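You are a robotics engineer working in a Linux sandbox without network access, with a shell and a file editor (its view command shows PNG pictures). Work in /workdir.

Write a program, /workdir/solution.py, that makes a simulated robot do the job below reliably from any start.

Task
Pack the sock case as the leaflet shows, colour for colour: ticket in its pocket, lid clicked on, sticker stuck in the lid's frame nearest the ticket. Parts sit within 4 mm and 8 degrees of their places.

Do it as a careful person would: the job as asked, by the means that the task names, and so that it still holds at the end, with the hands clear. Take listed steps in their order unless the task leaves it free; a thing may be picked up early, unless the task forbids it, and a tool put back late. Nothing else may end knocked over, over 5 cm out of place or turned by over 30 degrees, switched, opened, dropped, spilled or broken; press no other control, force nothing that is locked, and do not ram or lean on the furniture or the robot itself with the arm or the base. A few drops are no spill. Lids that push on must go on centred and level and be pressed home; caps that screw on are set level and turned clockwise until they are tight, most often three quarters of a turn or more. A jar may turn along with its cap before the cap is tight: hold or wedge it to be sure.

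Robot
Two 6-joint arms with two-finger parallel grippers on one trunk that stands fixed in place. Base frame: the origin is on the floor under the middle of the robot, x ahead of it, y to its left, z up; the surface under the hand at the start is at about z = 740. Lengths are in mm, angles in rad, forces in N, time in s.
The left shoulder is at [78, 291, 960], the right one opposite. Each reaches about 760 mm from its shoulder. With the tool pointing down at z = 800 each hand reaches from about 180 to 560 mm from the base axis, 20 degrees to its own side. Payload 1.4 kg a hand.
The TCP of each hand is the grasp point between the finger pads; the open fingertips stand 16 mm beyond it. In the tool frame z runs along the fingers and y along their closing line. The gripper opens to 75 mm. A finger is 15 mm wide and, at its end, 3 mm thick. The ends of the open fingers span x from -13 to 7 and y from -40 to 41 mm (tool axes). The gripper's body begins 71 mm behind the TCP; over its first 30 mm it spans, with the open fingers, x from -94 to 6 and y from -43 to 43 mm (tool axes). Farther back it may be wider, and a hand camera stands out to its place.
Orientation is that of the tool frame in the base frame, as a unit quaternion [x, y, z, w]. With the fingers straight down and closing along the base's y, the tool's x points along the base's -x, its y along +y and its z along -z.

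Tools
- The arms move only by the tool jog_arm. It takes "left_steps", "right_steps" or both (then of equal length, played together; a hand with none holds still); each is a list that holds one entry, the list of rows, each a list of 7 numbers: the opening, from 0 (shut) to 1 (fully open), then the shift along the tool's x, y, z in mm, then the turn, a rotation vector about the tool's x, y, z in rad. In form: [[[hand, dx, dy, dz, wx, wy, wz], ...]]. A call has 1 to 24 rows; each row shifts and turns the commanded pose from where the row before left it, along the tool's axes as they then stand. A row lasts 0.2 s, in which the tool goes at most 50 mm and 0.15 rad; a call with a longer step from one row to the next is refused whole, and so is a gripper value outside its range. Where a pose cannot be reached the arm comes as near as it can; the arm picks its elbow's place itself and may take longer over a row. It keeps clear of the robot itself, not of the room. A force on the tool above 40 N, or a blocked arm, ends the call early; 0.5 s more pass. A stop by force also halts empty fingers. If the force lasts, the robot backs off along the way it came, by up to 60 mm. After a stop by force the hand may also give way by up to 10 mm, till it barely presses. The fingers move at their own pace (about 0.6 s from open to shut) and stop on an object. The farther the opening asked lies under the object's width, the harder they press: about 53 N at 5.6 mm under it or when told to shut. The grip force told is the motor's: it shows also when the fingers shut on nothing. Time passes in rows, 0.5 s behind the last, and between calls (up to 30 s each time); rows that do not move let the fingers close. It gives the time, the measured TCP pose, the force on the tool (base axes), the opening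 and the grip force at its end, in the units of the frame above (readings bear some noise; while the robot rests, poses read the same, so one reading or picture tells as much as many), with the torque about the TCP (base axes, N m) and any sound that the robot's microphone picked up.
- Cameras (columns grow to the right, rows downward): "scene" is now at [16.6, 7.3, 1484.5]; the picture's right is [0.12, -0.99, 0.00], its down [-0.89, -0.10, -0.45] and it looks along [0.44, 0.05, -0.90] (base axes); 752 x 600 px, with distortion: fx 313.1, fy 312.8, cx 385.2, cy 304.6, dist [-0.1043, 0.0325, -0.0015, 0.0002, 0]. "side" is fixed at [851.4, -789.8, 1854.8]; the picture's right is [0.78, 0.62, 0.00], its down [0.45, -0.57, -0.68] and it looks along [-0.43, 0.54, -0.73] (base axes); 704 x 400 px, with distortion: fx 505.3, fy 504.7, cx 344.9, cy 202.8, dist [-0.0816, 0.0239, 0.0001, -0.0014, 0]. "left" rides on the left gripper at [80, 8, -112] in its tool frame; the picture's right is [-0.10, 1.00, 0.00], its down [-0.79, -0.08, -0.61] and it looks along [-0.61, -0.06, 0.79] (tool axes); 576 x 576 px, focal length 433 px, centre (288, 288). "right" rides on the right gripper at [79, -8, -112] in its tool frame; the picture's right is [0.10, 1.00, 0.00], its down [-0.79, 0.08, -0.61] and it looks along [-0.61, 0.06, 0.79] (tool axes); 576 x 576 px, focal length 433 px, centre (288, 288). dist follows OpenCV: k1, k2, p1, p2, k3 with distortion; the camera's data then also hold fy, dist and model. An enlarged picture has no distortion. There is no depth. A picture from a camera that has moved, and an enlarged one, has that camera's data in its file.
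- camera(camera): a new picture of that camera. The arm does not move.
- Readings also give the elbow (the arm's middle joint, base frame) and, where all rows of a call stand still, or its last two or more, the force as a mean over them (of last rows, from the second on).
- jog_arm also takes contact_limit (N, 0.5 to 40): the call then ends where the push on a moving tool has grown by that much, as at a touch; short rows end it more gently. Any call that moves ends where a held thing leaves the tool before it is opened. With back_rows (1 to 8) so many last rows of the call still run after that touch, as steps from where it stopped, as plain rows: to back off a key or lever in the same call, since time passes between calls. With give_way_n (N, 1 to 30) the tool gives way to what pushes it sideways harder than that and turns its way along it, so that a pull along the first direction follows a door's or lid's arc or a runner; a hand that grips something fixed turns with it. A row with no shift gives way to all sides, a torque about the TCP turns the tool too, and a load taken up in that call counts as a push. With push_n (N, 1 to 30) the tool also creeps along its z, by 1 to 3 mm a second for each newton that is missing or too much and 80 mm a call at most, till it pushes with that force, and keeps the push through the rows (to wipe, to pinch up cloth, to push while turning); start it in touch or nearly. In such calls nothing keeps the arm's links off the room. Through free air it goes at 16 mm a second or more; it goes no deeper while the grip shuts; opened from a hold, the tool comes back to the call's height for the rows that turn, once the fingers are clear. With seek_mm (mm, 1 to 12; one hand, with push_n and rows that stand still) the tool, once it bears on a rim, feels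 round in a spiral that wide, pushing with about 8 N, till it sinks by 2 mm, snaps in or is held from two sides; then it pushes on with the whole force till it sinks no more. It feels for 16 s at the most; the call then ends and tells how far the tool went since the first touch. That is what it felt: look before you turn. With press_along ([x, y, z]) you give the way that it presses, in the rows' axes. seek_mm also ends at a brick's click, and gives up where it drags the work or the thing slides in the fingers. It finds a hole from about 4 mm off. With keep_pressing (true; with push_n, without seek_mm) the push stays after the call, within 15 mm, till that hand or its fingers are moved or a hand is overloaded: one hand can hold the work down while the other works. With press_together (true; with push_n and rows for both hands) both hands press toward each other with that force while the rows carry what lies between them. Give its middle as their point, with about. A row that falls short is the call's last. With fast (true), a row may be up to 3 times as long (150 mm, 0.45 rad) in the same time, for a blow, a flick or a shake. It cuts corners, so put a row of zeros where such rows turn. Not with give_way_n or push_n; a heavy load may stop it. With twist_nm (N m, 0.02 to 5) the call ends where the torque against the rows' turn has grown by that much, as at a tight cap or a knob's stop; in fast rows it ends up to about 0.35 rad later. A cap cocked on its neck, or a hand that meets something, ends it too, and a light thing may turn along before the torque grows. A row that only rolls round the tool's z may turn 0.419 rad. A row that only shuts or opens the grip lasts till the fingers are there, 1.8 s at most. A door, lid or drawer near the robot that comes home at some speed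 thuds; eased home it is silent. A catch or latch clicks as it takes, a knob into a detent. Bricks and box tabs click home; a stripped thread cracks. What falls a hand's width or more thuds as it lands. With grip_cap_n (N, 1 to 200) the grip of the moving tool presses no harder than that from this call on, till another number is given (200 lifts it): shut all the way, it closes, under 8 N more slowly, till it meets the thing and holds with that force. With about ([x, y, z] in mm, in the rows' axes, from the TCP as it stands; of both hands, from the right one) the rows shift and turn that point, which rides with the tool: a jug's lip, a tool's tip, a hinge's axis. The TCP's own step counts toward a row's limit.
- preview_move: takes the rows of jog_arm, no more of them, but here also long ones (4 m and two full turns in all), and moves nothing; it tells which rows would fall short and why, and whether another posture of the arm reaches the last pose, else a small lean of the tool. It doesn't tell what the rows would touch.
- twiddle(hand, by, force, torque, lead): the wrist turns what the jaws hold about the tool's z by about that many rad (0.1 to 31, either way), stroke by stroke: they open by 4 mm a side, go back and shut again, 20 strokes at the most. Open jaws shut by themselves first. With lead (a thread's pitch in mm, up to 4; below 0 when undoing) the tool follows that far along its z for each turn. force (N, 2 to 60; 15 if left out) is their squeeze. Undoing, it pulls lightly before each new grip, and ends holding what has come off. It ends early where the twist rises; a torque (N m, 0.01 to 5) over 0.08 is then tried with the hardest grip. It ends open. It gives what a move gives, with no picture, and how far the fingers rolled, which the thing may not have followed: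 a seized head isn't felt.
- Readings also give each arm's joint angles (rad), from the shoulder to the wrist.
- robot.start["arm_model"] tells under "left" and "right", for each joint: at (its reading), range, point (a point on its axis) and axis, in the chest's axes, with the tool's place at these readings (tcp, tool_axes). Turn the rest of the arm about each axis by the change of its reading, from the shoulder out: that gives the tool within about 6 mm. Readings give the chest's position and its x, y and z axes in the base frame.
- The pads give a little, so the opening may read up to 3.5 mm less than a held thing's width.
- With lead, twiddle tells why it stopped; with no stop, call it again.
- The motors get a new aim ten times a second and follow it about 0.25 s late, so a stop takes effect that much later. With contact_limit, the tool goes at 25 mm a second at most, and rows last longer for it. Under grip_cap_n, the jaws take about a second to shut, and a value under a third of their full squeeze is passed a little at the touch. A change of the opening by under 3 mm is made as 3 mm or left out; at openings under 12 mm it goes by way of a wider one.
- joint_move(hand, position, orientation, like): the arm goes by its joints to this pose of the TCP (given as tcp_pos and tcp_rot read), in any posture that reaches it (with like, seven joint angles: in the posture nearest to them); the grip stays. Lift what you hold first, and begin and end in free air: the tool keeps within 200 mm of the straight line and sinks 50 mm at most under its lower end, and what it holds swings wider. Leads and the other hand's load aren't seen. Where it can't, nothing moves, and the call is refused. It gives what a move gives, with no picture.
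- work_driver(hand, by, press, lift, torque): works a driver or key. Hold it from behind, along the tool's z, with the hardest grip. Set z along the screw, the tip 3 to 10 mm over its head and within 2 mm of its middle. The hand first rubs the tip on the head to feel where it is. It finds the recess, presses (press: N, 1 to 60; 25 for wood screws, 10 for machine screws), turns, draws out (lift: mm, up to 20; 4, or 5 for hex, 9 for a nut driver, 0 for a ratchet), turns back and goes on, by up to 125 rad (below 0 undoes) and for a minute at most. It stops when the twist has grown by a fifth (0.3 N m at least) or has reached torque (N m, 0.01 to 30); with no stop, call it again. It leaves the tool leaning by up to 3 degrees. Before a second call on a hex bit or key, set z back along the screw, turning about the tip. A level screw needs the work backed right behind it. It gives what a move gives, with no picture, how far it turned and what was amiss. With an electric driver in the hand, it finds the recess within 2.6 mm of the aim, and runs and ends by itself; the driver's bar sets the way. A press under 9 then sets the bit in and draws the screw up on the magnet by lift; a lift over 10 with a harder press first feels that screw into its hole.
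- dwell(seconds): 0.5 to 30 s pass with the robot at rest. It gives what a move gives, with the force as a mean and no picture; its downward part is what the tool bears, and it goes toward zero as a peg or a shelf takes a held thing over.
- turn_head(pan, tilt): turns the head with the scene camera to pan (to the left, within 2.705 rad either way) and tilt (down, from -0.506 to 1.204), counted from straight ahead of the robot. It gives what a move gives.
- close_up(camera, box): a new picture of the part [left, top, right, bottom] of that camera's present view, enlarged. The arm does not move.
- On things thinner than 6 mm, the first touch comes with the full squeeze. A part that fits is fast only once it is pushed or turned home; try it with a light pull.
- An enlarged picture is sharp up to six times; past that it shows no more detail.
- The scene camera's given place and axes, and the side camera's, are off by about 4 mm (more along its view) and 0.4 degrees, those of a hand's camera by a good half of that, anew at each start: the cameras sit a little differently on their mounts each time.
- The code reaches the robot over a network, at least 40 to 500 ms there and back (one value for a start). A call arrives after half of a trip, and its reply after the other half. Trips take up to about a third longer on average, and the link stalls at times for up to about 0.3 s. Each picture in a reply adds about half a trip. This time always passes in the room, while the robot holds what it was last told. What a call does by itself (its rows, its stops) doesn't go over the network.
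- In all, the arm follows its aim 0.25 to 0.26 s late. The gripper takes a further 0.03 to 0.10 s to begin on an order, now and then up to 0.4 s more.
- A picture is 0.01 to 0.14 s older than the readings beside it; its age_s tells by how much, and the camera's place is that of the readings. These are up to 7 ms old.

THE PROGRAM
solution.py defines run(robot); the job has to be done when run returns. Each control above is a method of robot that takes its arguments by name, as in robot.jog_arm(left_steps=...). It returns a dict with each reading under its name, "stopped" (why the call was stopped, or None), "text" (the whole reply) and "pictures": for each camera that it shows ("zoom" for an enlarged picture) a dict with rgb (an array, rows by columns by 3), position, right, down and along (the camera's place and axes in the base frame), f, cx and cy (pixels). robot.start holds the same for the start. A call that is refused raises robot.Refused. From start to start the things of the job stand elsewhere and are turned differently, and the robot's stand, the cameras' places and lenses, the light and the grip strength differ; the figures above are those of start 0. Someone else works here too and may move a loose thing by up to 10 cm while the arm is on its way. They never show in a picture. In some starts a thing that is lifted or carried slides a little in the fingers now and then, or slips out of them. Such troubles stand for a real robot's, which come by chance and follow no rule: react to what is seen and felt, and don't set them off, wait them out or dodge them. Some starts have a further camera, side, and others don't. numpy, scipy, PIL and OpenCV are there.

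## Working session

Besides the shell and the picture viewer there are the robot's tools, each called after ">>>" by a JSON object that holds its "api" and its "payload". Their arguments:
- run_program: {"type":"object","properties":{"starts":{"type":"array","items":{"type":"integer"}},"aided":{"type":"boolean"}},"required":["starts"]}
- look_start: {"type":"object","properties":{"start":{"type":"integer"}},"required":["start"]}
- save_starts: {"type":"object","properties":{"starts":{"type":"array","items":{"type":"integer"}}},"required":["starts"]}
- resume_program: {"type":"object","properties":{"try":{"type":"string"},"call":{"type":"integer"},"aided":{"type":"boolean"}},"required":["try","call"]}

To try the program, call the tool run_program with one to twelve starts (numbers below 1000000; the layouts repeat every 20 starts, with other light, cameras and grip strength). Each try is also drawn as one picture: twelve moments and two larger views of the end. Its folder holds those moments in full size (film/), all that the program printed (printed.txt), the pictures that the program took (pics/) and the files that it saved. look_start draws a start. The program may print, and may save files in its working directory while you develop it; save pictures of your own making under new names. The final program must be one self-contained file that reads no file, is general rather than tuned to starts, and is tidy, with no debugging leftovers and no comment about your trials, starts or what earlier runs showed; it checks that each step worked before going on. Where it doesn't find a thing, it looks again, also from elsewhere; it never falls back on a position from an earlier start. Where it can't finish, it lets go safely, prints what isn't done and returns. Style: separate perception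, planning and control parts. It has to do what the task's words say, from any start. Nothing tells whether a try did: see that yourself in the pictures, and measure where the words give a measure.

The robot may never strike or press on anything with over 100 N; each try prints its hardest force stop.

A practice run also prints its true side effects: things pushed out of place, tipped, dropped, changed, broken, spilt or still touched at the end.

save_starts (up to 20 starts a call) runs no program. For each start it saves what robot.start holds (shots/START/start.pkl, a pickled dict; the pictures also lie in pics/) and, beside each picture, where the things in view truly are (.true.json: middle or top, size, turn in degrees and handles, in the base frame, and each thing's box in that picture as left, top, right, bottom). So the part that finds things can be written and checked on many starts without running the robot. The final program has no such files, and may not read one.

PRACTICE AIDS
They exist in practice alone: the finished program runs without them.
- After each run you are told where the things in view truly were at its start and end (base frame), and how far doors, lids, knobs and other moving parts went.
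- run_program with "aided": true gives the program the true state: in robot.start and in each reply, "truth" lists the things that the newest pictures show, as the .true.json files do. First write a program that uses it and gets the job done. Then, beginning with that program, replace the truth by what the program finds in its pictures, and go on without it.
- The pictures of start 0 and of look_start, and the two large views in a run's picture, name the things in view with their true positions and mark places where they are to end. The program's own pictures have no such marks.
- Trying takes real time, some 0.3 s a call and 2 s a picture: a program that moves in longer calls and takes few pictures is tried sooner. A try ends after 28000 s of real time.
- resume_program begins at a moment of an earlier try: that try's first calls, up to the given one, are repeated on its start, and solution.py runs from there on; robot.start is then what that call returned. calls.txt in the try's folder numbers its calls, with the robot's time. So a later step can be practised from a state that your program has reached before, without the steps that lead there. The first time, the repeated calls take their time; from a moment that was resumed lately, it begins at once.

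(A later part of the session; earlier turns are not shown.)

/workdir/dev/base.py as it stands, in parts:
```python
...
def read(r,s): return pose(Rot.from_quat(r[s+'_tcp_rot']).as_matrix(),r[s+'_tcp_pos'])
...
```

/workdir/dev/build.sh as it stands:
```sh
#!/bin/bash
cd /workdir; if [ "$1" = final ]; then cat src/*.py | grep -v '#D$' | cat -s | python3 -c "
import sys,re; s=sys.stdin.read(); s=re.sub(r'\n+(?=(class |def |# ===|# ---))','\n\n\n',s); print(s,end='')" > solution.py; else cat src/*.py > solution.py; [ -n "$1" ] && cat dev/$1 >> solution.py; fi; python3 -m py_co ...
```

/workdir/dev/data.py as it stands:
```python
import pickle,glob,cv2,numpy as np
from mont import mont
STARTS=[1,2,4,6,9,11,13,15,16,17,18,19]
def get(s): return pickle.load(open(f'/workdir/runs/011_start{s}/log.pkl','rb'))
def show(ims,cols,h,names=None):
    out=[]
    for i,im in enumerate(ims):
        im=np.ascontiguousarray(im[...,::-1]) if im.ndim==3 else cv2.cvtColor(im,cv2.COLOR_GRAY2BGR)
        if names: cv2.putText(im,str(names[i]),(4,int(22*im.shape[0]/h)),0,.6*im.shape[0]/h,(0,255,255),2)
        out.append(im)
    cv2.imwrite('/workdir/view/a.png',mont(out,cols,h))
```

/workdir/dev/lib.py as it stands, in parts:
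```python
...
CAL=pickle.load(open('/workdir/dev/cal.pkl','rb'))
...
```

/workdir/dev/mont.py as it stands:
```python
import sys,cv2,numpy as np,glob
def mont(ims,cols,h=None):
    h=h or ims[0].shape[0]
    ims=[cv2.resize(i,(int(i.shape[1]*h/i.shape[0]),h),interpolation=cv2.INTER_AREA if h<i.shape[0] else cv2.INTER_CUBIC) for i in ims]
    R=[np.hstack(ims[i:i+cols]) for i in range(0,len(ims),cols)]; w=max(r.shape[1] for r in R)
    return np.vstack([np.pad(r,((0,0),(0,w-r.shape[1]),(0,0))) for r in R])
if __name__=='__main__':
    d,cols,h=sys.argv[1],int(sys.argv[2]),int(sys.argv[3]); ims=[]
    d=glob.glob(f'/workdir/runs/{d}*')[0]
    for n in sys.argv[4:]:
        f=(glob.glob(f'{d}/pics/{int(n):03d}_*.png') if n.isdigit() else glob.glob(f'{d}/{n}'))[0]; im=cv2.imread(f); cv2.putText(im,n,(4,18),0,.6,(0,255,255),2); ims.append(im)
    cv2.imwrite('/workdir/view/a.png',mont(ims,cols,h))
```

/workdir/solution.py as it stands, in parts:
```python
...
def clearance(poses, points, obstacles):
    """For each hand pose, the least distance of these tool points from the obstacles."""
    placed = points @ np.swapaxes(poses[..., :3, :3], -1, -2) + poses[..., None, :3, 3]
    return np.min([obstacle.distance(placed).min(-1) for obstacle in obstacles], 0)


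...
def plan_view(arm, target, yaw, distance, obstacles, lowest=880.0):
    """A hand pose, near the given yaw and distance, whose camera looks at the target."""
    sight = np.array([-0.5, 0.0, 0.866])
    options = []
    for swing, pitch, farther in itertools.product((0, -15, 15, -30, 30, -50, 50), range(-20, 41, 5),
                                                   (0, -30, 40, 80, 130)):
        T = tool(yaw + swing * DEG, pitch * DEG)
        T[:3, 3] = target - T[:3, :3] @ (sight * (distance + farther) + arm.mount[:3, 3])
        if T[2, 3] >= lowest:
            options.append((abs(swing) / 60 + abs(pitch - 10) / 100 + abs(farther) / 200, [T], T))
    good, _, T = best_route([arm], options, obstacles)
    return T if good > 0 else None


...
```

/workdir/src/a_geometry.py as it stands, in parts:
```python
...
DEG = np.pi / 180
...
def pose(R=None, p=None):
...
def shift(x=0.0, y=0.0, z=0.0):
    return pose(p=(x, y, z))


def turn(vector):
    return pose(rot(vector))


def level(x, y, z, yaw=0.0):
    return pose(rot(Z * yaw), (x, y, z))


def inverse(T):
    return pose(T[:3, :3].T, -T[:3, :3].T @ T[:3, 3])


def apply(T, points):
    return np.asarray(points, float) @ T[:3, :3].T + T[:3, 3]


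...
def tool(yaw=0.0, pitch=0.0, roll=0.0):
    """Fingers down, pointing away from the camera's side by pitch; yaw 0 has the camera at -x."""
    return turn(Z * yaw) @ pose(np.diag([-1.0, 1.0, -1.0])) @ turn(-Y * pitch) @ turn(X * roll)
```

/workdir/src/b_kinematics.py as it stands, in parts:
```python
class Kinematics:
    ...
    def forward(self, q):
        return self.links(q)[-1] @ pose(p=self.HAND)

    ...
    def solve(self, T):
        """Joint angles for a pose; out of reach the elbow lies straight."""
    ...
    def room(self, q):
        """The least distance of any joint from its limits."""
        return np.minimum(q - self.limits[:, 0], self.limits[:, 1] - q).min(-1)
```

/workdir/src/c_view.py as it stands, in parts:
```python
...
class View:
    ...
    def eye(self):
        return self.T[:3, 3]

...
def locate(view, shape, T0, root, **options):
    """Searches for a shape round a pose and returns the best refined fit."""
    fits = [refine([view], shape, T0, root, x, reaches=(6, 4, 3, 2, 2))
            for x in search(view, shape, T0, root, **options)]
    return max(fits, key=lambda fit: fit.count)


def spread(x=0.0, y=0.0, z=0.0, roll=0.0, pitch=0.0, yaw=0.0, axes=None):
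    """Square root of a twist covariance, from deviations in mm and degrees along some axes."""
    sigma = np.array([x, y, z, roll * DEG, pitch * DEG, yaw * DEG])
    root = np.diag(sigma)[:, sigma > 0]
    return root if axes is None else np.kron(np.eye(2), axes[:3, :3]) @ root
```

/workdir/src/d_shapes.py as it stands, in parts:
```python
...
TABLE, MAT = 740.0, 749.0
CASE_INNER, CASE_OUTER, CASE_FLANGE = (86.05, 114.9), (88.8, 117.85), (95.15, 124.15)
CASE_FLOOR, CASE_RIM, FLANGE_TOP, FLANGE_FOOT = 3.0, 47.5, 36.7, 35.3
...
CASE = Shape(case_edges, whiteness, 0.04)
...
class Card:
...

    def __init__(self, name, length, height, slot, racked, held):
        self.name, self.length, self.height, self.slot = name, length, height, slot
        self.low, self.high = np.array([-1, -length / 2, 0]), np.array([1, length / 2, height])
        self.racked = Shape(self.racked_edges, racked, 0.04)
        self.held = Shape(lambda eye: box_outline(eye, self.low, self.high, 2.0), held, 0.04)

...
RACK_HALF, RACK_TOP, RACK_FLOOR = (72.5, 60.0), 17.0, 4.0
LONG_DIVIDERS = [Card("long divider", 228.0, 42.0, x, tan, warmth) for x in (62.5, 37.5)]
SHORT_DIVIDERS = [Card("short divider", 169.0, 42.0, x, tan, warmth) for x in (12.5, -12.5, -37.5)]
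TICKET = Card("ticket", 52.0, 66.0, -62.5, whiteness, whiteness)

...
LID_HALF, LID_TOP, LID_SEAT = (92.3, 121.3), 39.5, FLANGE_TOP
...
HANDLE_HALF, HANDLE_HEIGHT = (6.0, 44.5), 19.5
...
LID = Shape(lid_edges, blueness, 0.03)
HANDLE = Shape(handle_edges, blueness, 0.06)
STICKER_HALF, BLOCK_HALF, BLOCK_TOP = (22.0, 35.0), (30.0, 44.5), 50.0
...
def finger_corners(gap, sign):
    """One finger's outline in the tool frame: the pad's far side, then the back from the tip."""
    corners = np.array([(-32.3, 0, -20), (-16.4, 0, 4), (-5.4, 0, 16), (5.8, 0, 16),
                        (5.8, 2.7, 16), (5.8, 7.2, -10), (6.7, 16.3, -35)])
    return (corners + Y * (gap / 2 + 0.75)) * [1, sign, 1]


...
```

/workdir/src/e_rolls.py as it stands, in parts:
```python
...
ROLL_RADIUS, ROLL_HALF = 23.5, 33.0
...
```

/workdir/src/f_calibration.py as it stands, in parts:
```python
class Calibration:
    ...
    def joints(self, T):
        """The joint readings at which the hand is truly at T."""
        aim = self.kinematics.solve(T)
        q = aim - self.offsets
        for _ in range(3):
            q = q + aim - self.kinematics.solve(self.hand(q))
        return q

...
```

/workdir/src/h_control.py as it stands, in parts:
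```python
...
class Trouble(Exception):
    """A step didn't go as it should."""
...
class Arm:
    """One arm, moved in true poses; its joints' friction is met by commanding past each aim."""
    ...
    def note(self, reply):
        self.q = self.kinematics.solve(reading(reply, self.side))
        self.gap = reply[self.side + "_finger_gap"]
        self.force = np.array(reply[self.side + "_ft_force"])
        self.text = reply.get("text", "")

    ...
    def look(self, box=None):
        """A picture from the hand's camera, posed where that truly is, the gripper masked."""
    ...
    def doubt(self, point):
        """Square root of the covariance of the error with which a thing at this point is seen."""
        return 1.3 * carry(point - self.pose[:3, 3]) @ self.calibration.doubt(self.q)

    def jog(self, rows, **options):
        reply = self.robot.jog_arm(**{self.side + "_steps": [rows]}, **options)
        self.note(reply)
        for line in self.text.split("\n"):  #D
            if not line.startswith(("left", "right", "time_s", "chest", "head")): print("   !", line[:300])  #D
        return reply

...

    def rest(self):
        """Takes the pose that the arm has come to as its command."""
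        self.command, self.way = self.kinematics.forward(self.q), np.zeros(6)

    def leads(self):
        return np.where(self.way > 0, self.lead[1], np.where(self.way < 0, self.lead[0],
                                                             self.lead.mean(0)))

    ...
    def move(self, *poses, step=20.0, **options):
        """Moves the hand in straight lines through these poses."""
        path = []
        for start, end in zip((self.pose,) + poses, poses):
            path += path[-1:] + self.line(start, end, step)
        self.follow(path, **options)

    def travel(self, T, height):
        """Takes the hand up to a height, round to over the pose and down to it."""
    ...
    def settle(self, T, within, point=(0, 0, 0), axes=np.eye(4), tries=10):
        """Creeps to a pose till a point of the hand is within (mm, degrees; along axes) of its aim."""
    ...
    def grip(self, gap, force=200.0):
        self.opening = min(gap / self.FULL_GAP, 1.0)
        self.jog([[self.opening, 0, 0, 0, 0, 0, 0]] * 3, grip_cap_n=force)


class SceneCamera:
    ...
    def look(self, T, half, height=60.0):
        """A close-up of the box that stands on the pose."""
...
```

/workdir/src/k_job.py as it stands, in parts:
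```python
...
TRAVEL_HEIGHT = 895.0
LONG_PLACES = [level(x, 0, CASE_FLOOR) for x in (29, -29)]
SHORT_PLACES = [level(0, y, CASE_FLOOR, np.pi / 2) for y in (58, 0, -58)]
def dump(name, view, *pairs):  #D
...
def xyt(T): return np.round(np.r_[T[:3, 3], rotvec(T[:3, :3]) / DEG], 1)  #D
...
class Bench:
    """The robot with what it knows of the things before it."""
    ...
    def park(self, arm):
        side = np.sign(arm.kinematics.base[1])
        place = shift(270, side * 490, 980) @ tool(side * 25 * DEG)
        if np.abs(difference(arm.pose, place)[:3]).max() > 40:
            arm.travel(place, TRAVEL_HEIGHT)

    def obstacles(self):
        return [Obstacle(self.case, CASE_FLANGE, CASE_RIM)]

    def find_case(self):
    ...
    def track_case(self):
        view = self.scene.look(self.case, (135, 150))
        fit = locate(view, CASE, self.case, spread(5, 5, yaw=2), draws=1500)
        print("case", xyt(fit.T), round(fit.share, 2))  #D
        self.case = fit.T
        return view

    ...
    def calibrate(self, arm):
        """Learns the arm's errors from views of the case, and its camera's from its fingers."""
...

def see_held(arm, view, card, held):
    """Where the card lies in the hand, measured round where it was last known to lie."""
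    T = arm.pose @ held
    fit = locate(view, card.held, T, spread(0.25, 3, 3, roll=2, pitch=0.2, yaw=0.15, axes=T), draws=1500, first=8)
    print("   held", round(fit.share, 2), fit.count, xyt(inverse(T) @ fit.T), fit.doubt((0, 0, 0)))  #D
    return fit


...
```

```bash
cd /workdir && cat > src/g_planning.py <<'E'
# =============================================================================================
# Planning
# =============================================================================================


def lattice(xs, ys, zs):
    return np.array(list(itertools.product(xs, ys, zs)), float)


GRIPPER_BODY = np.vstack([
    lattice((-94, -69, -44, -19, 6), (-43, -21, 0, 21, 43), (-71, -101)),
    lattice((-76, -44, -12), (-32, 0, 32), (-130, -165, -200)),
    lattice((30, 60), (-25, 0, 25), (-112,)),
    [(x, y, z) for x, z in ((97, -99), (111, -117), (77, -143)) for y in (-30, 0, 30)]])
FINGERTIP = np.array([-1.5, 0.0, 13.0])


def finger_points(gap):
    upper = np.array([(7.3, 26, -52), (8, 36, -70), (-30, 18, -70), (-50, 0, -45)]) + Y * gap / 2
    return np.vstack([finger_corners(gap, 1), finger_corners(gap, -1), upper, upper * [1, -1, 1]])


class Obstacle:
    """A box on a pose, which a radius widens and rounds in plan; fingers may enter a hollow one."""

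    def __init__(self, T, half, height, radius=0.0, hollow=False):
        self.T, self.half, self.height = T, np.array(half, float), height
        self.radius, self.hollow = radius, hollow

    def distance(self, points):
        local = apply(inverse(self.T), points)
        dx, dy = np.abs(local[..., 0]) - self.half[0], np.abs(local[..., 1]) - self.half[1]
        plan = (np.hypot(np.maximum(dx, 0), np.maximum(dy, 0)) + np.minimum(np.maximum(dx, dy), 0)
                - self.radius)
        up = np.abs(local[..., 2] - self.height / 2) - self.height / 2
        return np.hypot(np.maximum(plan, 0), np.maximum(up, 0)) + np.minimum(np.maximum(plan, up), 0)


ROBOT_BODY = [Obstacle(shift(0, 0, 600), (164, 400), 262), Obstacle(shift(0, 0, 850), (60, 50), 700)] + [
    Obstacle(shift(60, y, 850), (0, 0), 150, 45) for y in (-300, 300)]
MAT_TOP = Obstacle(shift(0, 0, 0), (2000, 2000), MAT)


def clearance(poses, points, obstacles, enough=25.0):
    """For each hand pose, the least distance of these tool points from the obstacles."""
    least = np.full(len(poses), enough)
    placed = points @ np.swapaxes(poses[:, :3, :3], 1, 2) + poses[:, None, :3, 3]
    middle, size = placed.mean(1), np.linalg.norm(points - points.mean(0), axis=1).max()
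    for obstacle in obstacles:
        near = obstacle.distance(middle) < size + enough
        least[near] = np.minimum(least[near], obstacle.distance(placed[near]).min(1, initial=enough))
    return least


def merit(arm, poses, gap, obstacles, lifts=(0,)):
    """How well an arm takes each hand pose and those straight over it: 1 is easy, 0 is just so."""
    lifted = np.array([raised(poses, lift) for lift in lifts])
    flat, fingers = lifted.reshape(-1, 4, 4), finger_points(gap)
    merits = arm.room(flat) / 0.25 - 1
    near = np.flatnonzero(merits > -1.4)
    q = arm.calibration.joints(flat[near])
    merits[near] = np.min([
        (arm.kinematics.room(q) - 0.04) / 0.25,
        (clearance(arm.kinematics.forward(q), np.vstack([GRIPPER_BODY, fingers]), ROBOT_BODY) - 1) / 12,
        (clearance(flat[near], GRIPPER_BODY, obstacles + [MAT_TOP]) - 3) / 15,
        clearance(flat[near], fingers, [o for o in obstacles if not o.hollow]) / 9], 0)
    return np.minimum(merits, 1).reshape(lifted.shape[:-2]).min(0)


def raised(T, height):
    return shift(z=height) @ T


class Move:
    """A way to take a thing from one place to another: the hand's poses at both ends."""

    def __init__(self, score, merit, arm, pick, place):
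        self.score, self.merit, self.arm, self.pick, self.place = score, merit, arm, pick, place


def plan_move(arms, picks, places, costs, gaps, lifts, obstacles):
    """The best move, where picks[g] and places[g] hold the hand's possible poses with grasp g."""
    moves = []
    for rank, arm in enumerate(arms):
        ends = []
        for poses, gap, lift in zip((picks, places), gaps, lifts):
            merits = merit(arm, np.asarray(poses), gap, obstacles, (0, lift))
            twist = np.abs(arm.kinematics.solve(np.asarray(poses))[..., 4:]).sum(-1)
            scores = np.where(merits > 0, merits - 0.12 * twist, merits - 9)
            ends.append((scores.max(1), scores.argmax(1), merits))
        (first, i, pick_merits), (second, j, place_merits) = ends
        scores = np.minimum(first, second) + 0.2 * (first + second) - costs - 0.4 * rank
        g = int(scores.argmax())
        moves.append(Move(scores[g], min(pick_merits[g, i[g]], place_merits[g, j[g]]), arm,
                          picks[g][i[g]], places[g][j[g]]))
    return max(moves, key=lambda move: move.score)


def plan_view(arm, target, yaw, distance, obstacles, lowest=880.0):
    """A hand pose, near the given yaw and distance, whose camera looks at the target."""
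    sight = np.array([-0.5, 0.0, 0.866])
    poses, costs = [], []
    for swing, pitch, farther in itertools.product((0, -15, 15, -30, 30, -50, 50), range(-20, 41, 5),
                                                   (0, -30, 40, 80, 130)):
        T = tool(yaw + swing * DEG, pitch * DEG)
        T[:3, 3] = target - T[:3, :3] @ (sight * (distance + farther) + arm.mount[:3, 3])
        poses.append(T)
        costs.append(abs(swing) / 60 + abs(pitch - 10) / 100 + abs(farther) / 200)
    poses = np.array(poses)
    merits = merit(arm, poses, arm.gap, obstacles)
    scores = np.where((merits > 0) & (poses[:, 2, 3] >= lowest), merits - costs, -np.inf)
    return poses[scores.argmax()] if np.isfinite(scores.max()) else None


def top_grasp(top, yaw, pitch, depth):
    """The hand over a point of a thing's top, its fingers' lowest corner that far under it."""
    T = tool(yaw, pitch) @ pose(p=-FINGERTIP)
    return pose(p=top - Z * (depth + apply(T, finger_corners(0, 1)[1:4])[:, 2].min())) @ T


def plan_card(arms, card, source, targets, obstacles):
    """A card is held near the end that its camera looks along, in either way round."""
    picks, places, costs = [], [], []
    for end, pitch, inset in itertools.product((1, -1), range(-15, 46, 5), card.insets):
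        top = np.array([0, end * (card.length / 2 - inset), card.height])
        grasp = top_grasp(top, -end * np.pi / 2, pitch * DEG, card.depth)
        picks.append([source @ grasp])
        places.append([target @ grasp for target in targets])
        costs.append(abs(pitch - 10) / 100 + abs(inset - card.insets[0]) / 100)
    return plan_move(arms, picks, places, np.array(costs), (CARD_GAP, CARD_GAP), (50, 65), obstacles)


def plan_lid(arms, source, target, obstacles):
    """The lid is held by its handle."""
    picks, places, costs = [], [], []
    for end, pitch, along in itertools.product((1, -1), range(-25, 46, 5), (0, -15, 15)):
        grasp = top_grasp(np.array([0, along, LID_TOP + HANDLE_HEIGHT]), -end * np.pi / 2, pitch * DEG, 15)
        picks.append([source @ grasp])
        places.append([target @ grasp, target @ turn(Z * np.pi) @ grasp])
        costs.append(abs(pitch - 5) / 100 + abs(along) / 60)
    return plan_move(arms, picks, places, np.array(costs), (HANDLE_GAP, HANDLE_GAP), (85, 50), obstacles)


def tipped(angle):
    """The sticker tipped up about its far end."""
    return shift(y=-STICKER_HALF[1]) @ turn(X * angle) @ shift(y=STICKER_HALF[1])


def plan_sticker(arms, source, target, obstacles):
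    """The sticker is held by the faces of its overhanging end and laid on with its far end first."""
    picks, places, costs = [], [], []
    for side, swing in itertools.product((1, -1), range(-40, 41, 10)):
        sideways = pose(np.array([side * X, side * Z, -Y]).T)
        grasp = shift(y=20) @ turn(Z * swing * DEG) @ sideways @ shift(z=-16)
        picks.append([source @ tipped(7 * DEG) @ grasp])
        places.append([target @ tipped(22 * DEG) @ grasp])
        costs.append(abs(swing) / 100)
    return plan_move(arms, picks, places, np.array(costs), (STICKER_GAP, 10), (70, 40), obstacles)


def plan_roll(arms, source, targets, obstacles, pitches=range(-30, 46, 5), yaws=range(0, 360, 15)):
    """A standing roll is held round its top, at one pitch from start to end."""
    grasps = np.array([[top_grasp(Z * ROLL_HALF, yaw * DEG, pitch * DEG, 20) for yaw in yaws]
                       for pitch in pitches])
    places = np.concatenate([pose(p=target) @ grasps for target in targets], 1)
    return plan_move(arms, pose(p=source) @ grasps, places, np.abs(np.array(pitches) - 5) / 100,
                     ROLL_GAPS, (75, 75), obstacles)


CARD_GAP, HANDLE_GAP, STICKER_GAP, ROLL_GAPS = 16.0, 34.0, 28.0, (68.0, 56.0)

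E
python3 - <<'E'
p='/workdir/src/d_shapes.py'; s=open(p).read()
s=s.replace('''    def __init__(self, name, length, height, slot, racked, held):
        self.name, self.length, self.height, self.slot = name, length, height, slot
''','''    def __init__(self, name, length, height, slot, insets, depth, racked, held):
        self.name, self.length, self.height, self.slot = name, length, height, slot
        self.insets, self.depth = insets, depth
''')
s=s.replace('228.0, 42.0, x, tan','228.0, 42.0, x, (30, 42), 17, tan').replace('169.0, 42.0, x, tan','169.0, 42.0, x, (28,), 17, tan').replace('66.0, -62.5, whiteness','66.0, -62.5, (24,), 14, whiteness')
open(p,'w').write(s)
E
cd dev && cat >> lib.py <<'E'
LAYOUT={0:(0,0),3:(0,0),5:(0,0),7:(0,0),16:(0,0),19:(0,0),4:(0,50),10:(0,50),6:(0,-50),2:(0,-100),8:(0,-100),9:(0,-100),1:(100,100),13:(100,100),18:(100,100),11:(-50,100),12:(-50,100),14:(-50,100),15:(-50,-100),17:(-50,50)}
class FakeRobot:
    def __init__(s,start): s.start=start
def arms_of(k):
    r=FakeRobot(get(k)[0]); out=[]
    for side in ('left','right'):
        a=Arm(r,side); c=CAL[k][side]; a.calibration.x,a.calibration.root=c[0],c[1]; out.append(a)
    return out
E
cat > feas.py <<'E'
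from lib import *
def desc(m):
    P=m.pick; Q=m.place
    return '%s %.2f p%d'%(m.arm.side[0].upper(),m.merit,round(np.degrees(np.arcsin(-P[2,0]))))
for k in STARTS:
    L,R=arms_of(k); case=CAL[k]['case']; dx,dy=LAYOUT[k]
    rack=case@shift(284-457,-300); lid=case@shift(6.5,-310); st=case@shift(263-457,7,51)
    leaf=Obstacle(case@shift(130,-200,-9)@turn(Y*25*DEG)@shift(100),(100,280),350)
    for cs,rs in ([((0,0),0)]+([((-35,-30),0),((-20,-42),0),((-45,0),0)] if dx>0 else [((0,0),30)] if dx<0 else [])):
        c=shift(*cs)@case; rk=shift(rs)@rack
        obs=[Obstacle(c,CASE_FLANGE,CASE_RIM,hollow=True),leaf]
        out=[]
        for card,t in zip(LONG_DIVIDERS+SHORT_DIVIDERS,LONG_PLACES+SHORT_PLACES):
            out.append(desc(plan_card([R,L],card,rk@shift(card.slot,0,4),[c@t,c@t@turn(Z*np.pi)],obs)))
        t=c@shift(-105.8,0,3)
        out.append('| T '+desc(plan_card([R,L],TICKET,rk@shift(TICKET.slot,0,4),[t],obs))+' / '+desc(plan_card([R,L],TICKET,rk@shift(TICKET.slot,0,4),[t@turn(Z*np.pi)],obs)))
        out.append('| lid '+desc(plan_lid([R,L],lid,c@shift(z=LID_SEAT),obs)))
        m=plan_sticker([L],st,c@shift(-52,0,LID_SEAT+LID_TOP),[Obstacle(c,CASE_FLANGE,76.2),Obstacle(c@shift(z=76),HANDLE_HALF,20),Obstacle(c@shift(-106),(3,28),69)])
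        out.append('| st %.2f cam%+d sw%d'%(m.merit,np.sign(m.pick[0,0]),round(np.degrees(np.arctan2(m.pick[0,2],-m.pick[1,2])))))
        print(k,(dx,dy),cs,rs,' '.join(out))
E
time python3 feas.py
```

```text
1 (100, 100) (0, 0) 0 R -1.61 p10 R 1.00 p35 L 1.00 p25 R 1.00 p35 R 1.00 p25 | T R 1.00 p30 / R -0.28 p25 | lid R -1.61 p-10 | st 0.52 cam-1 sw10
1 (100, 100) (-35, -30) 0 R 1.00 p40 R 1.00 p15 R 1.00 p35 R 0.85 p20 R 1.00 p10 | T R 1.00 p15 / R 0.39 p10 | lid R 0.12 p45 | st 0.52 cam-1 sw10
1 (100, 100) (-20, -42) 0 L 1.00 p30 R 1.00 p20 R 1.00 p35 R 1.00 p25 R 1.00 p15 | T R 1.00 p15 / R 0.25 p15 | lid R -0.10 p45 | st 0.52 cam-1 sw10
1 (100, 100) (-45, 0) 0 R 1.00 p40 R 1.00 p20 L 1.00 p25 R 0.93 p25 R 1.00 p15 | T R 1.00 p20 / R 0.25 p15 | lid R 0.12 p45 | st -0.13 cam-1 sw10
2 (0, -100) (0, 0) 0 R 1.00 p10 R 1.00 p10 R 1.00 p10 R 1.00 p10 R 1.00 p10 | T R 0.99 p-15 / R 1.00 p10 | lid R 1.00 p5 | st -0.57 cam-1 sw0
4 (0, 50) (0, 0) 0 R 0.96 p10 R 1.00 p10 R 0.91 p20 R 1.00 p10 R 1.00 p10 | T R 1.00 p10 / R 1.00 p10 | lid R 1.00 p25 | st -0.79 cam-1 sw-10
6 (0, -50) (0, 0) 0 R 1.00 p10 R 1.00 p10 R 1.00 p10 R 1.00 p10 R 1.00 p10 | T R 0.99 p5 / R 1.00 p10 | lid R 1.00 p5 | st -0.79 cam-1 sw-10
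9 (0, -100) (0, 0) 0 R 1.00 p10 R 1.00 p10 R 1.00 p10 R 1.00 p10 R 1.00 p10 | T R 0.98 p-15 / R 1.00 p10 | lid R 1.00 p5 | st -0.79 cam-1 sw-10
11 (-50, 100) (0, 0) 0 R 1.00 p10 R 1.00 p10 R 1.00 p25 R 1.00 p10 R 0.11 p10 | T R -0.54 p10 / R -0.40 p5 | lid R 1.00 p20 | st -1.56 cam-1 sw10
11 (-50, 100) (0, 0) 30 R 1.00 p10 R 1.00 p10 R 1.00 p25 R 1.00 p10 R 1.00 p10 | T R 1.00 p10 / R 0.37 p0 | lid R 1.00 p20 | st -1.56 cam-1 sw10
13 (100, 100) (0, 0) 0 R -1.63 p10 R 1.00 p35 L 1.00 p30 R 1.00 p35 R 1.00 p25 | T R 1.00 p30 / R -0.10 p25 | lid R -1.63 p-5 | st 0.63 cam-1 sw10
13 (100, 100) (-35, -30) 0 L 0.93 p30 R 1.00 p15 R 1.00 p35 R 1.00 p20 R 1.00 p10 | T R 1.00 p15 / R 0.56 p10 | lid R 0.05 p40 | st 0.63 cam-1 sw10
13 (100, 100) (-20, -42) 0 L 1.00 p35 R 0.91 p15 R 1.00 p35 R 0.84 p20 R 0.86 p10 | T R 1.00 p15 / R 0.37 p10 | lid R 0.17 p45 | st 0.63 cam-1 sw10
13 (100, 100) (-45, 0) 0 L 0.93 p30 R 0.94 p15 L 1.00 p30 R 1.00 p25 R 1.00 p15 | T R 1.00 p20 / R 0.43 p15 | lid R 0.21 p45 | st -0.13 cam-1 sw10
15 (-50, -100) (0, 0) 0 R 1.00 p10 R 1.00 p10 R 1.00 p10 R 1.00 p10 R -0.11 p10 | T R -0.16 p-5 / R -0.34 p0 | lid R 1.00 p5 | st -1.93 cam-1 sw0
15 (-50, -100) (0, 0) 30 R 1.00 p10 R 1.00 p10 R 1.00 p10 R 1.00 p10 R 1.00 p10 | T R 0.75 p-10 / R 1.00 p10 | lid R 1.00 p5 | st -1.93 cam-1 sw0
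16 (0, 0) (0, 0) 0 R 0.99 p10 R 1.00 p5 R 1.00 p10 R 1.00 p10 R 1.00 p10 | T R 1.00 p10 / R 1.00 p10 | lid R 0.97 p15 | st -0.79 cam-1 sw-10
17 (-50, 50) (0, 0) 0 R 1.00 p10 R 1.00 p10 R 1.00 p10 R 1.00 p10 L 0.11 p10 | T R -0.67 p25 / R -0.74 p0 | lid R 1.00 p15 | st -1.90 cam-1 sw0
17 (-50, 50) (0, 0) 30 R 1.00 p10 R 1.00 p10 R 1.00 p10 R 1.00 p10 R 1.00 p10 | T R 0.95 p10 / R 1.00 p0 | lid R 1.00 p15 | st -1.90 cam-1 sw0
18 (100, 100) (0, 0) 0 L -0.70 p40 R 0.86 p30 L 1.00 p30 R 1.00 p35 R 1.00 p25 | T R 1.00 p30 / R -0.27 p25 | lid R -1.64 p0 | st 0.51 cam-1 sw10
18 (100, 100) (-35, -30) 0 R 0.85 p35 R 1.00 p15 R 1.00 p35 R 1.00 p20 R 1.00 p10 | T R 1.00 p15 / R 0.52 p10 | lid R 0.22 p40 | st 0.51 cam-1 sw10
18 (100, 100) (-20, -42) 0 L 1.00 p35 R 1.00 p15 R 1.00 p35 R 0.92 p20 R 0.96 p10 | T R 1.00 p15 / R 0.50 p10 | lid R 0.16 p45 | st 0.51 cam-1 sw10
18 (100, 100) (-45, 0) 0 R 0.81 p35 R 1.00 p15 R 0.99 p40 R 1.00 p25 R 1.00 p15 | T R 1.00 p20 / R 0.27 p15 | lid R 0.16 p45 | st -0.13 cam-1 sw10
19 (0, 0) (0, 0) 0 R 1.00 p5 R 0.99 p5 R 1.00 p10 R 1.00 p10 R 1.00 p5 | T R 1.00 p10 / R 1.00 p10 | lid R 1.00 p10 | st -0.79 cam-1 sw-10
real	0m2.787s
user	0m2.664s
sys	0m0.253s
```

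```bash
cd /workdir/dev && cat > feas2.py <<'E'
from lib import *
L,R=arms_of(16); print(np.degrees(L.kinematics.limits).T)
L.calibration.x[:]=0
for dx,dy in sorted(set(LAYOUT.values())):
    case=level(457+dx,-11+dy,749); st=case@shift(263-457,7,51); c=shift(-35,-30)@case if dx>0 else case
    obs=[Obstacle(c,CASE_FLANGE,76.2),Obstacle(c@shift(z=76),HANDLE_HALF,20),Obstacle(c@shift(-106),(3,28),69)]
    tg=c@shift(-52,0,LID_SEAT+LID_TOP)
    print((dx,dy))
    for side in (1,-1):
        row=[]
        for swing in (-45,-30,-15,0,15,30,45):
            grasp=shift(y=20)@turn(Z*swing*DEG)@pose(np.array([side*X,side*Z,-Y]).T)@shift(z=-16)
            A=np.arange(5,71,2)
            res=[]
            for base,gap,lift in ((st,28,50),(tg,10,30)):
                m=merit(L,np.array([base@tipped(a*DEG)@grasp for a in A]),gap,obs,(0,lift))
                res.append('%2d'%A[m>.4][0] if (m>.4).any() else '--')
            row.append('sw%+d: %s/%s'%(swing,*res))
        print('   cam%+d'%side,'  '.join(row))
E
python3 feas2.py
```

```text
[[-173.   -88.    22.4  -88.   -88.  -118. ]
 [ 148.   118.   175.    88.    88.   118. ]]
(-50, -100)
   cam+1 sw-45: --/--  sw-30: --/--  sw-15: --/--  sw+0: 45/--  sw+15: 55/23  sw+30: --/23  sw+45: --/29
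   cam-1 sw-45: --/--  sw-30: 49/33  sw-15: 37/25  sw+0: 35/21  sw+15: 41/21  sw+30: 61/23  sw+45: --/23
(-50, 50)
   cam+1 sw-45: --/--  sw-30: --/--  sw-15: --/--  sw+0: --/--  sw+15: 55/--  sw+30: --/--  sw+45: --/--
   cam-1 sw-45: --/--  sw-30: 49/--  sw-15: 37/25  sw+0: 35/21  sw+15: 41/21  sw+30: --/23  sw+45: --/29
(-50, 100)
   cam+1 sw-45: --/--  sw-30: --/--  sw-15: --/--  sw+0: --/--  sw+15: --/--  sw+30: --/--  sw+45: --/--
   cam-1 sw-45: --/--  sw-30: 49/--  sw-15: 37/25  sw+0: 35/21  sw+15: 45/21  sw+30: 59/23  sw+45: --/33
(0, -100)
   cam+1 sw-45: --/--  sw-30: --/--  sw-15: --/--  sw+0: --/--  sw+15: 55/23  sw+30: --/23  sw+45: --/19
   cam-1 sw-45: --/--  sw-30: 49/--  sw-15: 37/25  sw+0: 35/21  sw+15: 41/21  sw+30: 55/23  sw+45: --/23
(0, -50)
   cam+1 sw-45: --/--  sw-30: --/--  sw-15: --/--  sw+0: --/--  sw+15: 55/--  sw+30: --/23  sw+45: --/23
   cam-1 sw-45: --/--  sw-30: 49/--  sw-15: 37/25  sw+0: 35/21  sw+15: 41/21  sw+30: 55/23  sw+45: --/23
(0, 0)
   cam+1 sw-45: --/--  sw-30: --/--  sw-15: --/--  sw+0: --/--  sw+15: --/--  sw+30: --/23  sw+45: --/27
   cam-1 sw-45: --/--  sw-30: 49/--  sw-15: 37/25  sw+0: 35/21  sw+15: 41/21  sw+30: 55/23  sw+45: --/23
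(0, 50)
   cam+1 sw-45: --/--  sw-30: --/--  sw-15: --/--  sw+0: --/--  sw+15: --/--  sw+30: --/--  sw+45: --/--
   cam-1 sw-45: --/--  sw-30: 49/--  sw-15: 37/25  sw+0: 35/21  sw+15: 41/21  sw+30: 55/23  sw+45: --/23
(100, 100)
   cam+1 sw-45: --/--  sw-30: --/--  sw-15: --/--  sw+0: --/--  sw+15: --/--  sw+30: --/--  sw+45: --/--
   cam-1 sw-45: --/--  sw-30: --/--  sw-15: 37/--  sw+0: 11/21  sw+15:  7/21  sw+30: 19/23  sw+45: 33/23
```

```bash
cd /workdir && cp src/k_job.py dev/k_job_old.py && python3 - <<'E'
p='/workdir/src/h_control.py'; s=open(p).read()
s=s.replace('''        self.gap = reply[self.side + "_finger_gap"]
''','''        self.angles = list(reply[self.side + "_joint angles"])
        self.gap = reply[self.side + "_finger_gap"]
''')
s=s.replace('''    def jog(self, rows, **options):
''','''    def sight(self, view, shape, T, root, what, least=0.5, **options):
        """Finds a thing near the pose at which it is expected; root is that pose's own doubt."""
        fit = locate(view, shape, T, combined(self.doubt(T[:3, 3]), root), **options)
        print("   sight", what, round(fit.share, 2), fit.count, xyt(inverse(T) @ fit.T))  #D
        dump(what, view, (shape, fit.T))  #D
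        if fit.share < least:
            raise Trouble(f"the {self.side} hand's camera doesn't show the {what} where it should be")
        return fit.T

    def jog(self, rows, **options):
''')
s=s.replace('''    def rest(self):
''','''    def press(self, force, seconds=2.0):
        """Presses straight down with a force; returns what the reply tells."""
        down = -self.pose[2, :3]
        reply = self.jog([[self.opening, 0, 0, 0, 0, 0, 0]] * round(seconds / 0.2), push_n=force,
                         press_along=down.tolist())
        self.rest()
        return reply["text"]

    def restate(self):
        """In free air, makes the arm's command the one that is reckoned with here."""
        self.note(self.robot.joint_move(
            hand=self.side, position=self.command[:3, 3].tolist(), like=self.angles,
            orientation=Rotation.from_matrix(self.command[:3, :3]).as_quat().tolist()))

    def rest(self):
''')
open(p,'w').write(s)
p='/workdir/src/c_view.py'; s=open(p).read()
s=s.replace('''    return root if axes is None else np.kron(np.eye(2), axes[:3, :3]) @ root
''','''    return root if axes is None else np.kron(np.eye(2), axes[:3, :3]) @ root


def combined(*roots):
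    """Square root of the sum of some covariances."""
    u, sigma, _ = np.linalg.svd(np.hstack(roots), full_matrices=False)
    return u * sigma
''')
open(p,'w').write(s)
p='/workdir/src/g_planning.py'; s=open(p).read()
a=s.index('def plan_sticker'); b=s.index('def plan_roll')
s=s[:a]+'''def sticker_grasp(swing, depth=14.0):
    """The fingers on both faces of the sticker's overhanging end, the camera toward the robot."""
    sideways = pose(np.array([-X, -Z, -Y]).T)
    return shift(y=STICKER_HALF[1] - depth) @ turn(Z * swing) @ sideways @ shift(z=-16)


def scooping(hand, source):
    """From the pose that holds the tipped-up sticker, the one that takes it as it lies flat."""
    normal, outward = -hand[:3, 1], -hand[:3, 2]
    end = apply(source, Y * STICKER_HALF[1])
    return pose(hand[:3, :3], end + 11 * normal - 6 * outward)


'''+s[b:]
open(p,'w').write(s)
s=open('/workdir/src/k_job.py').read()
a=s.index('def see_held')
open('/workdir/src/k_job.py','w').write(s[:a])
E
cat > dev/e15.py <<'E'
import pickle
def keep(bench, name):
    robot = bench.left.robot
    bench.left.robot = bench.right.robot = bench.scene.robot = None
    racked, bench.racked = bench.racked, [c.slot for c in bench.racked]
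    pickle.dump(dict(left={**bench.left.__dict__, "kinematics": None, "calibration": {**bench.left.calibration.__dict__, "kinematics": None}},
                     right={**bench.right.__dict__, "kinematics": None, "calibration": {**bench.right.calibration.__dict__, "kinematics": None}},
                     scene={"correction": bench.scene.correction}, case=bench.case), open(name + ".pkl", "wb"))
    bench.racked = racked
    bench.left.robot = bench.right.robot = bench.scene.robot = robot
    print("KEPT", name, bench.left.robot.dwell(seconds=0.5)["time_s"])

def find_lid(bench):
    wide = bench.scene.look(level(500, -280, MAT), (250, 330))
    T = locate(wide, HANDLE, level(480, -300, MAT), spread(70, 90, yaw=10), draws=30000, first=8).T
    view = bench.scene.look(T, (110, 135))
    fit = locate(view, LID, T, spread(4, 4, yaw=4))
    print("lid", xyt(fit.T), fit.share); dump("lid", view, (LID, fit.T))
    return fit.T

def do_lid(bench):
    lid = find_lid(bench)
    move = plan_lid([bench.right], lid, bench.case @ shift(z=LID_SEAT), bench.obstacles())
    arm, grasp = move.arm, inverse(lid) @ move.pick
    place = inverse(bench.case) @ move.place @ inverse(grasp)
    print("merit", move.merit, xyt(grasp), xyt(place))
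    arm.grip(HANDLE_GAP)
    arm.travel(raised(move.pick, 60), TRAVEL_HEIGHT)
    lid = arm.sight(arm.look(), LID, lid, spread(2, 2, 1, yaw=0.5), "lid")
    arm.move(lid @ grasp, step=10)
    arm.settle(lid @ grasp, (1, 2, 1.2, 0.7, 0.7, 0.7), axes=lid)
    arm.grip(0); print("gap", arm.gap)
    held = inverse(grasp)
    arm.move(raised(arm.pose, 85), step=10)
    case = bench.case
    def hand(dx, dy, height, tilt):
        corner = shift(-CASE_OUTER[0], -CASE_OUTER[1], 0)
        return (case @ shift(dx, dy, CASE_RIM + height) @ corner @ turn(tilt * np.array([1 / 236, -1 / 178, 0]))
                @ inverse(corner) @ shift(z=-LID_SEAT) @ place @ inverse(held))
    arm.travel(hand(0, 0, 32, 0), TRAVEL_HEIGHT)
    for height in (6, 4):
        view = arm.look()
        T = arm.pose @ held
        fit = locate(view, LID, T, spread(1, 2, 2, 1.5, 1, 0.7, axes=T), draws=1500)
        print("   held", round(fit.share, 2), fit.count, xyt(inverse(T) @ fit.T), fit.doubt((90, 120, 0))); dump("held", view, (LID, fit.T))
        held = inverse(arm.pose) @ fit.T
        case = arm.sight(view, CASE, case, spread(1, 1, yaw=0.5), "case", 0.2)
        arm.move(hand(0, 0, height, 0), step=5)
        arm.settle(hand(0, 0, height, 0), (0.5, 0.5, 1.2, 0.4, 0.4, 0.2), held[:3, 3], case)
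    bench.scene.look(bench.case, (135, 150), 100)
    arm.move(hand(0, 0, -13, 0), step=3, free=False)
    print("down", xyt(inverse(case @ place) @ arm.pose @ held), arm.force)
    arm.look(); bench.scene.look(bench.case, (135, 150), 100)
    for force in (10, 20, 28):
        arm.press(force)
        print("pressed", force, xyt(inverse(case @ place) @ arm.pose @ held), arm.force)
        if "click" in arm.text: break
    arm.robot.dwell(seconds=1); arm.look()
    print("after", xyt(inverse(case @ place) @ arm.pose @ held))
    arm.grip(HANDLE_GAP)
    print("opened", xyt(inverse(case @ place) @ arm.pose @ held), arm.force)
    arm.move(raised(arm.pose, 50), free=False)
    print("trail", arm.kinematics.solve(arm.command) - arm.q, arm.leads())
    arm.restate()
    print("trail", arm.kinematics.solve(arm.command) - arm.q, arm.leads())
    bench.park(arm)

def run(robot):
    np.set_printoptions(precision=3)
    bench = Bench(robot)
    bench.park(bench.left); bench.park(bench.right)
    bench.find_case()
    for arm in (bench.left, bench.right):
        bench.calibrate(arm); bench.park(arm)
    keep(bench, "cal")
    do_lid(bench)
    bench.track_case()
    keep(bench, "lid")
E
dev/build.sh e15.py
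```

```text
(no output)
```

>>> {"api": "run_program", "payload": {"starts": [16]}}

```text
start 16: the program ran to its end; ended at 133 s after 67 calls; force stops 1, the hardest at 59 N; side effects: none; picture: runs/015_start16/film.png
truly, at the start (base frame, mm): long divider middle [346.0, -310.0, 774.0], turned -90.0 degrees; long divider middle [321.0, -310.0, 774.0], turned -90.0 degrees; short divider middle [296.0, -310.0, 774.0], turned -90.0 degrees; short divider middle [271.0, -310.0, 774.0], turned -90.0 degrees; short divider middle [246.0, -310.0, 774.0], turned -90.0 degrees; pink ticket middle [221.0, -310.0, 786.0], turned -90.0 degrees; teal rolled face cloth middle [320.0, 246.0, 782.0], turned -90.0 degrees; white rolled face cloth middle [535.0, 233.0, 782.0], turned -142.0 degrees; white rolled face cloth middle [488.0, 418.0, 782.0], turned 180.0 degrees; teal rolled face cloth middle [403.0, 297.0, 782.0], turned -51.0 degrees; red sock roll middle [421.0, 418.0, 782.0], turned -159.0 degrees; yellow sock roll middle [287.0, 350.0, 782.0], turned 97.0 degrees; red sock roll middle [245.0, 181.0, 782.0], turned -100.0 degrees; yellow sock roll middle [618.0, 422.0, 764.0], turned -95.0 degrees; black sock roll middle [338.0, 161.0, 782.0], turned -5.0 degrees; black sock roll middle [288.0, 98.0, 782.0], turned -1.0 degrees
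truly, at the end (base frame, mm): long divider middle [346.0, -310.0, 774.0], turned -90.0 degrees; long divider middle [321.0, -310.0, 774.0], turned -90.0 degrees; short divider middle [296.0, -310.0, 774.0], turned -90.0 degrees; short divider middle [271.0, -310.0, 774.0], turned -90.0 degrees; short divider middle [246.0, -310.0, 774.0], turned -90.0 degrees; pink ticket middle [221.0, -310.0, 786.0], turned -90.0 degrees; teal rolled face cloth middle [320.0, 246.0, 782.0], turned -90.0 degrees; white rolled face cloth middle [535.0, 233.0, 782.0], turned -142.0 degrees; white rolled face cloth middle [488.0, 418.0, 782.0], turned 180.0 degrees; teal rolled face cloth middle [403.0, 297.0, 782.0], turned -51.0 degrees; red sock roll middle [421.0, 418.0, 782.0], turned -159.0 degrees; yellow sock roll middle [287.0, 350.0, 782.0], turned 97.0 degrees; red sock roll middle [245.0, 181.0, 782.0], turned -100.0 degrees; yellow sock roll middle [618.0, 422.0, 764.0], turned -95.0 degrees; black sock roll middle [338.0, 161.0, 782.0], turned -5.0 degrees; black sock roll middle [288.0, 98.0, 782.0], turned -1.0 degrees
case [463.9  -7.  749.    0.    0.    0.5] 0.6679389312977099
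  cal [368.2  56.4 934.5] 0.9 200 [-10.1  -3.5   4.7  -0.9   0.7  -0.1]
  cal [381.6 -15.1 896.2] 0.76 156 [-3.3 -3.5  0.2 -0.1 -0.1 -0.3]
  cal [455.6  88.2 911.5] 0.87 186 [ 2.9  2.6  0.9 -0.3 -0.2  0. ]
  cal [393.8  37.  896.2] 0.82 168 [-0.8 -0.9  0.1 -0.1  0.1 -0.1]
  fingers [ 1.5 -0.3 -0.6] 0.92
  offsets [ 0.587 -0.135  0.851 -0.644 -1.032  0.478]
  cal [367.8 -68.6 934.3] 0.93 206 [-4.6 -3.3  3.1 -1.8 -1.4  1.5]
  cal [382.   -1.1 896. ] 0.87 177 [-1.   1.2  0.4 -0.1  0.1  0.1]
  cal [ 458.2 -101.7  911.4] 0.77 160 [ 2.1 -4.4 -0.9  0.3 -0.4 -0.2]
  cal [393.8 -49.7 896. ] 0.9 186 [-0.4  0.8  0.6 -0.1 -0.1  0.1]
  fingers [1.1 1.7 2.2] 0.81
  offsets [-0.752  0.005  0.728 -0.705 -1.969  1.114]
KEPT cal 63.6
lid [ 471.6 -319.2  749.     0.     0.     0.7] 0.795
merit 0.9666713850378291 [ -0.    4.8  61.  119.3 119.3 -15.7] [ -0.    0.   36.7  -0.   -0.  180. ]
   sight lid 0.8 155 [-6.3  2.3 -3.1 -0.5  0.9 -0. ]
     settle 0 [ 0.   0.7 -0.3 -0.2  0.  -0. ]
gap 15.6
   held 1.0 176 [-0.5  1.1 -0.5 -0.4  0.3 -0.1] [0.126 0.162 0.257]
   sight case 0.79 99 [ 0.9  1.1 -0.   0.5 -0.3  0.1]
     settle 5 [ 0.2  0.2 -0.6  0.2 -0.  -0.1]
   held 1.0 176 [-0.  0.  0.  0.  0. -0.] [0.121 0.16  0.252]
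   sight case 0.72 82 [ 0.5 -0.3  0.9 -0.1 -0.  -0.1]
     settle 10 [ 2.5  0.5  1.5  0.1 -0.3 -0.1]
down [ 2.2 -0.   2.4  0.2 -0.1 -0.2] [3.  1.2 5.5]
pressed 10 [ 1.7 -0.3  1.1  0.1 -0.  -0.2] [ 6.   4.2 10.4]
pressed 20 [ 0.4 -0.9 -0.4 -0.6  0.8 -0.6] [ 0.6 -0.2 17.2]
   ! heard: snap
pressed 28 [-0.8 -0.5 -2.8 -0.9  1.2 -0.7] [-0.5 -0.5 26.1]
after [-2.  -1.3 -3.2 -0.7  1.2 -0.7]
   ! stops so far: 1, the hardest at 59 N
   ! stopped in row 1 (right hand): the force on the tool passed its limit at 59 N (the readings are from after the stop); the commanded pose is now the measured one
opened [-6.4 -3.3 -5.1 -1.5  2.1 -0.9] [2.1 1.4 3.2]
   ! stops so far: 1, the hardest at 59 N
trail [ 0.001 -0.019 -0.052  0.06  -0.002  0.002] [-0.    -0.029 -0.017  0.01  -0.    -0.   ]
trail [ 0.    -0.019 -0.011  0.017 -0.003  0.001] [-0.    -0.029 -0.017  0.01  -0.    -0.   ]
   ! stops so far: 1, the hardest at 59 N
case [463.9  -6.7 749.    0.    0.    0.5] 0.64
KEPT lid 133.2
```

```bash
cd /workdir && cat runs/015_*/printed.txt | cut -c1-260; ls runs/015_*/ runs/015_*/pics | grep png | tr '\n' ' '
```

```text
case [463.9  -7.  749.    0.    0.    0.5] 0.6679389312977099
  cal [368.2  56.4 934.5] 0.9 200 [-10.1  -3.5   4.7  -0.9   0.7  -0.1]
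  cal [381.6 -15.1 896.2] 0.76 156 [-3.3 -3.5  0.2 -0.1 -0.1 -0.3]
  cal [455.6  88.2 911.5] 0.87 186 [ 2.9  2.6  0.9 -0.3 -0.2  0. ]
  cal [393.8  37.  896.2] 0.82 168 [-0.8 -0.9  0.1 -0.1  0.1 -0.1]
  fingers [ 1.5 -0.3 -0.6] 0.92
  offsets [ 0.587 -0.135  0.851 -0.644 -1.032  0.478]
  cal [367.8 -68.6 934.3] 0.93 206 [-4.6 -3.3  3.1 -1.8 -1.4  1.5]
  cal [382.   -1.1 896. ] 0.87 177 [-1.   1.2  0.4 -0.1  0.1  0.1]
  cal [ 458.2 -101.7  911.4] 0.77 160 [ 2.1 -4.4 -0.9  0.3 -0.4 -0.2]
  cal [393.8 -49.7 896. ] 0.9 186 [-0.4  0.8  0.6 -0.1 -0.1  0.1]
  fingers [1.1 1.7 2.2] 0.81
  offsets [-0.752  0.005  0.728 -0.705 -1.969  1.114]
KEPT cal 63.6
lid [ 471.6 -319.2  749.     0.     0.     0.7] 0.795
merit 0.9666713850378291 [ -0.    4.8  61.  119.3 119.3 -15.7] [ -0.    0.   36.7  -0.   -0.  180. ]
   sight lid 0.8 155 [-6.3  2.3 -3.1 -0.5  0.9 -0. ]
     settle 0 [ 0.   0.7 -0.3 -0.2  0.  -0. ]
gap 15.6
   held 1.0 176 [-0.5  1.1 -0.5 -0.4  0.3 -0.1] [0.126 0.162 0.257]
   sight case 0.79 99 [ 0.9  1.1 -0.   0.5 -0.3  0.1]
     settle 5 [ 0.2  0.2 -0.6  0.2 -0.  -0.1]
   held 1.0 176 [-0.  0.  0.  0.  0. -0.] [0.121 0.16  0.252]
   sight case 0.72 82 [ 0.5 -0.3  0.9 -0.1 -0.  -0.1]
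     settle 10 [ 2.5  0.5  1.5  0.1 -0.3 -0.1]
down [ 2.2 -0.   2.4  0.2 -0.1 -0.2] [3.  1.2 5.5]
pressed 10 [ 1.7 -0.3  1.1  0.1 -0.  -0.2] [ 6.   4.2 10.4]
pressed 20 [ 0.4 -0.9 -0.4 -0.6  0.8 -0.6] [ 0.6 -0.2 17.2]
   ! heard: snap
pressed 28 [-0.8 -0.5 -2.8 -0.9  1.2 -0.7] [-0.5 -0.5 26.1]
after [-2.  -1.3 -3.2 -0.7  1.2 -0.7]
   ! stops so far: 1, the hardest at 59 N
   ! stopped in row 1 (right hand): the force on the tool passed its limit at 59 N (the readings are from after the stop); the commanded pose is now the measured one
opened [-6.4 -3.3 -5.1 -1.5  2.1 -0.9] [2.1 1.4 3.2]
   ! stops so far: 1, the hardest at 59 N
trail [ 0.001 -0.019 -0.052  0.06  -0.002  0.002] [-0.    -0.029 -0.017  0.01  -0.    -0.   ]
trail [ 0.    -0.019 -0.011  0.017 -0.003  0.001] [-0.    -0.029 -0.017  0.01  -0.    -0.   ]
   ! stops so far: 1, the hardest at 59 N
case [463.9  -6.7 749.    0.    0.    0.5] 0.64
KEPT lid 133.2
d001_cal.png d002_cal.png d003_cal.png d004_cal.png d005_cal.png d006_cal.png d007_cal.png d008_cal.png d009_lid.png d010_lid.png d011_held.png d012_case.png d013_held.png d014_case.png film.png 000_left.png 000_right.png 000_scene.png 000_side.png 004_zoom.png 005_zoom.png 008_left.png 010_left.png 013_left.png 015_left.png 019_right.png 022_right.png 025_right.png 027_right.png 031_zoom.png 032_zoom.png 036_right.png 044_right.png 052_right.png 067_zoom.png 069_right.png 070_zoom.png 077_right.png 083_zoom.png 
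```

```bash
cd /workdir && python3 dev/mont.py 015 3 480 d012_case.png 67 69 77 83 5; tail -22 runs/015*/calls.txt | tr '\n' ';'
```

```text
46 102.2 s jog_arm;47 103.3 s jog_arm;48 104.4 s jog_arm;49 105.5 s jog_arm;50 106.6 s jog_arm;51 107.8 s jog_arm;52 108.9 s jog_arm;53 109.1 s close_up;54 111.5 s jog_arm;55 111.8 s camera;56 112.0 s close_up;57 114.8 s jog_arm;58 117.6 s jog_arm;59 120.3 s jog_arm;60 122.0 s dwell;61 122.2 s camera;62 123.2 s jog_arm;63 125.0 s jog_arm;64 125.9 s joint_move;65 131.4 s jog_arm;66 131.7 s close_up;67 133.2 s dwell;
```

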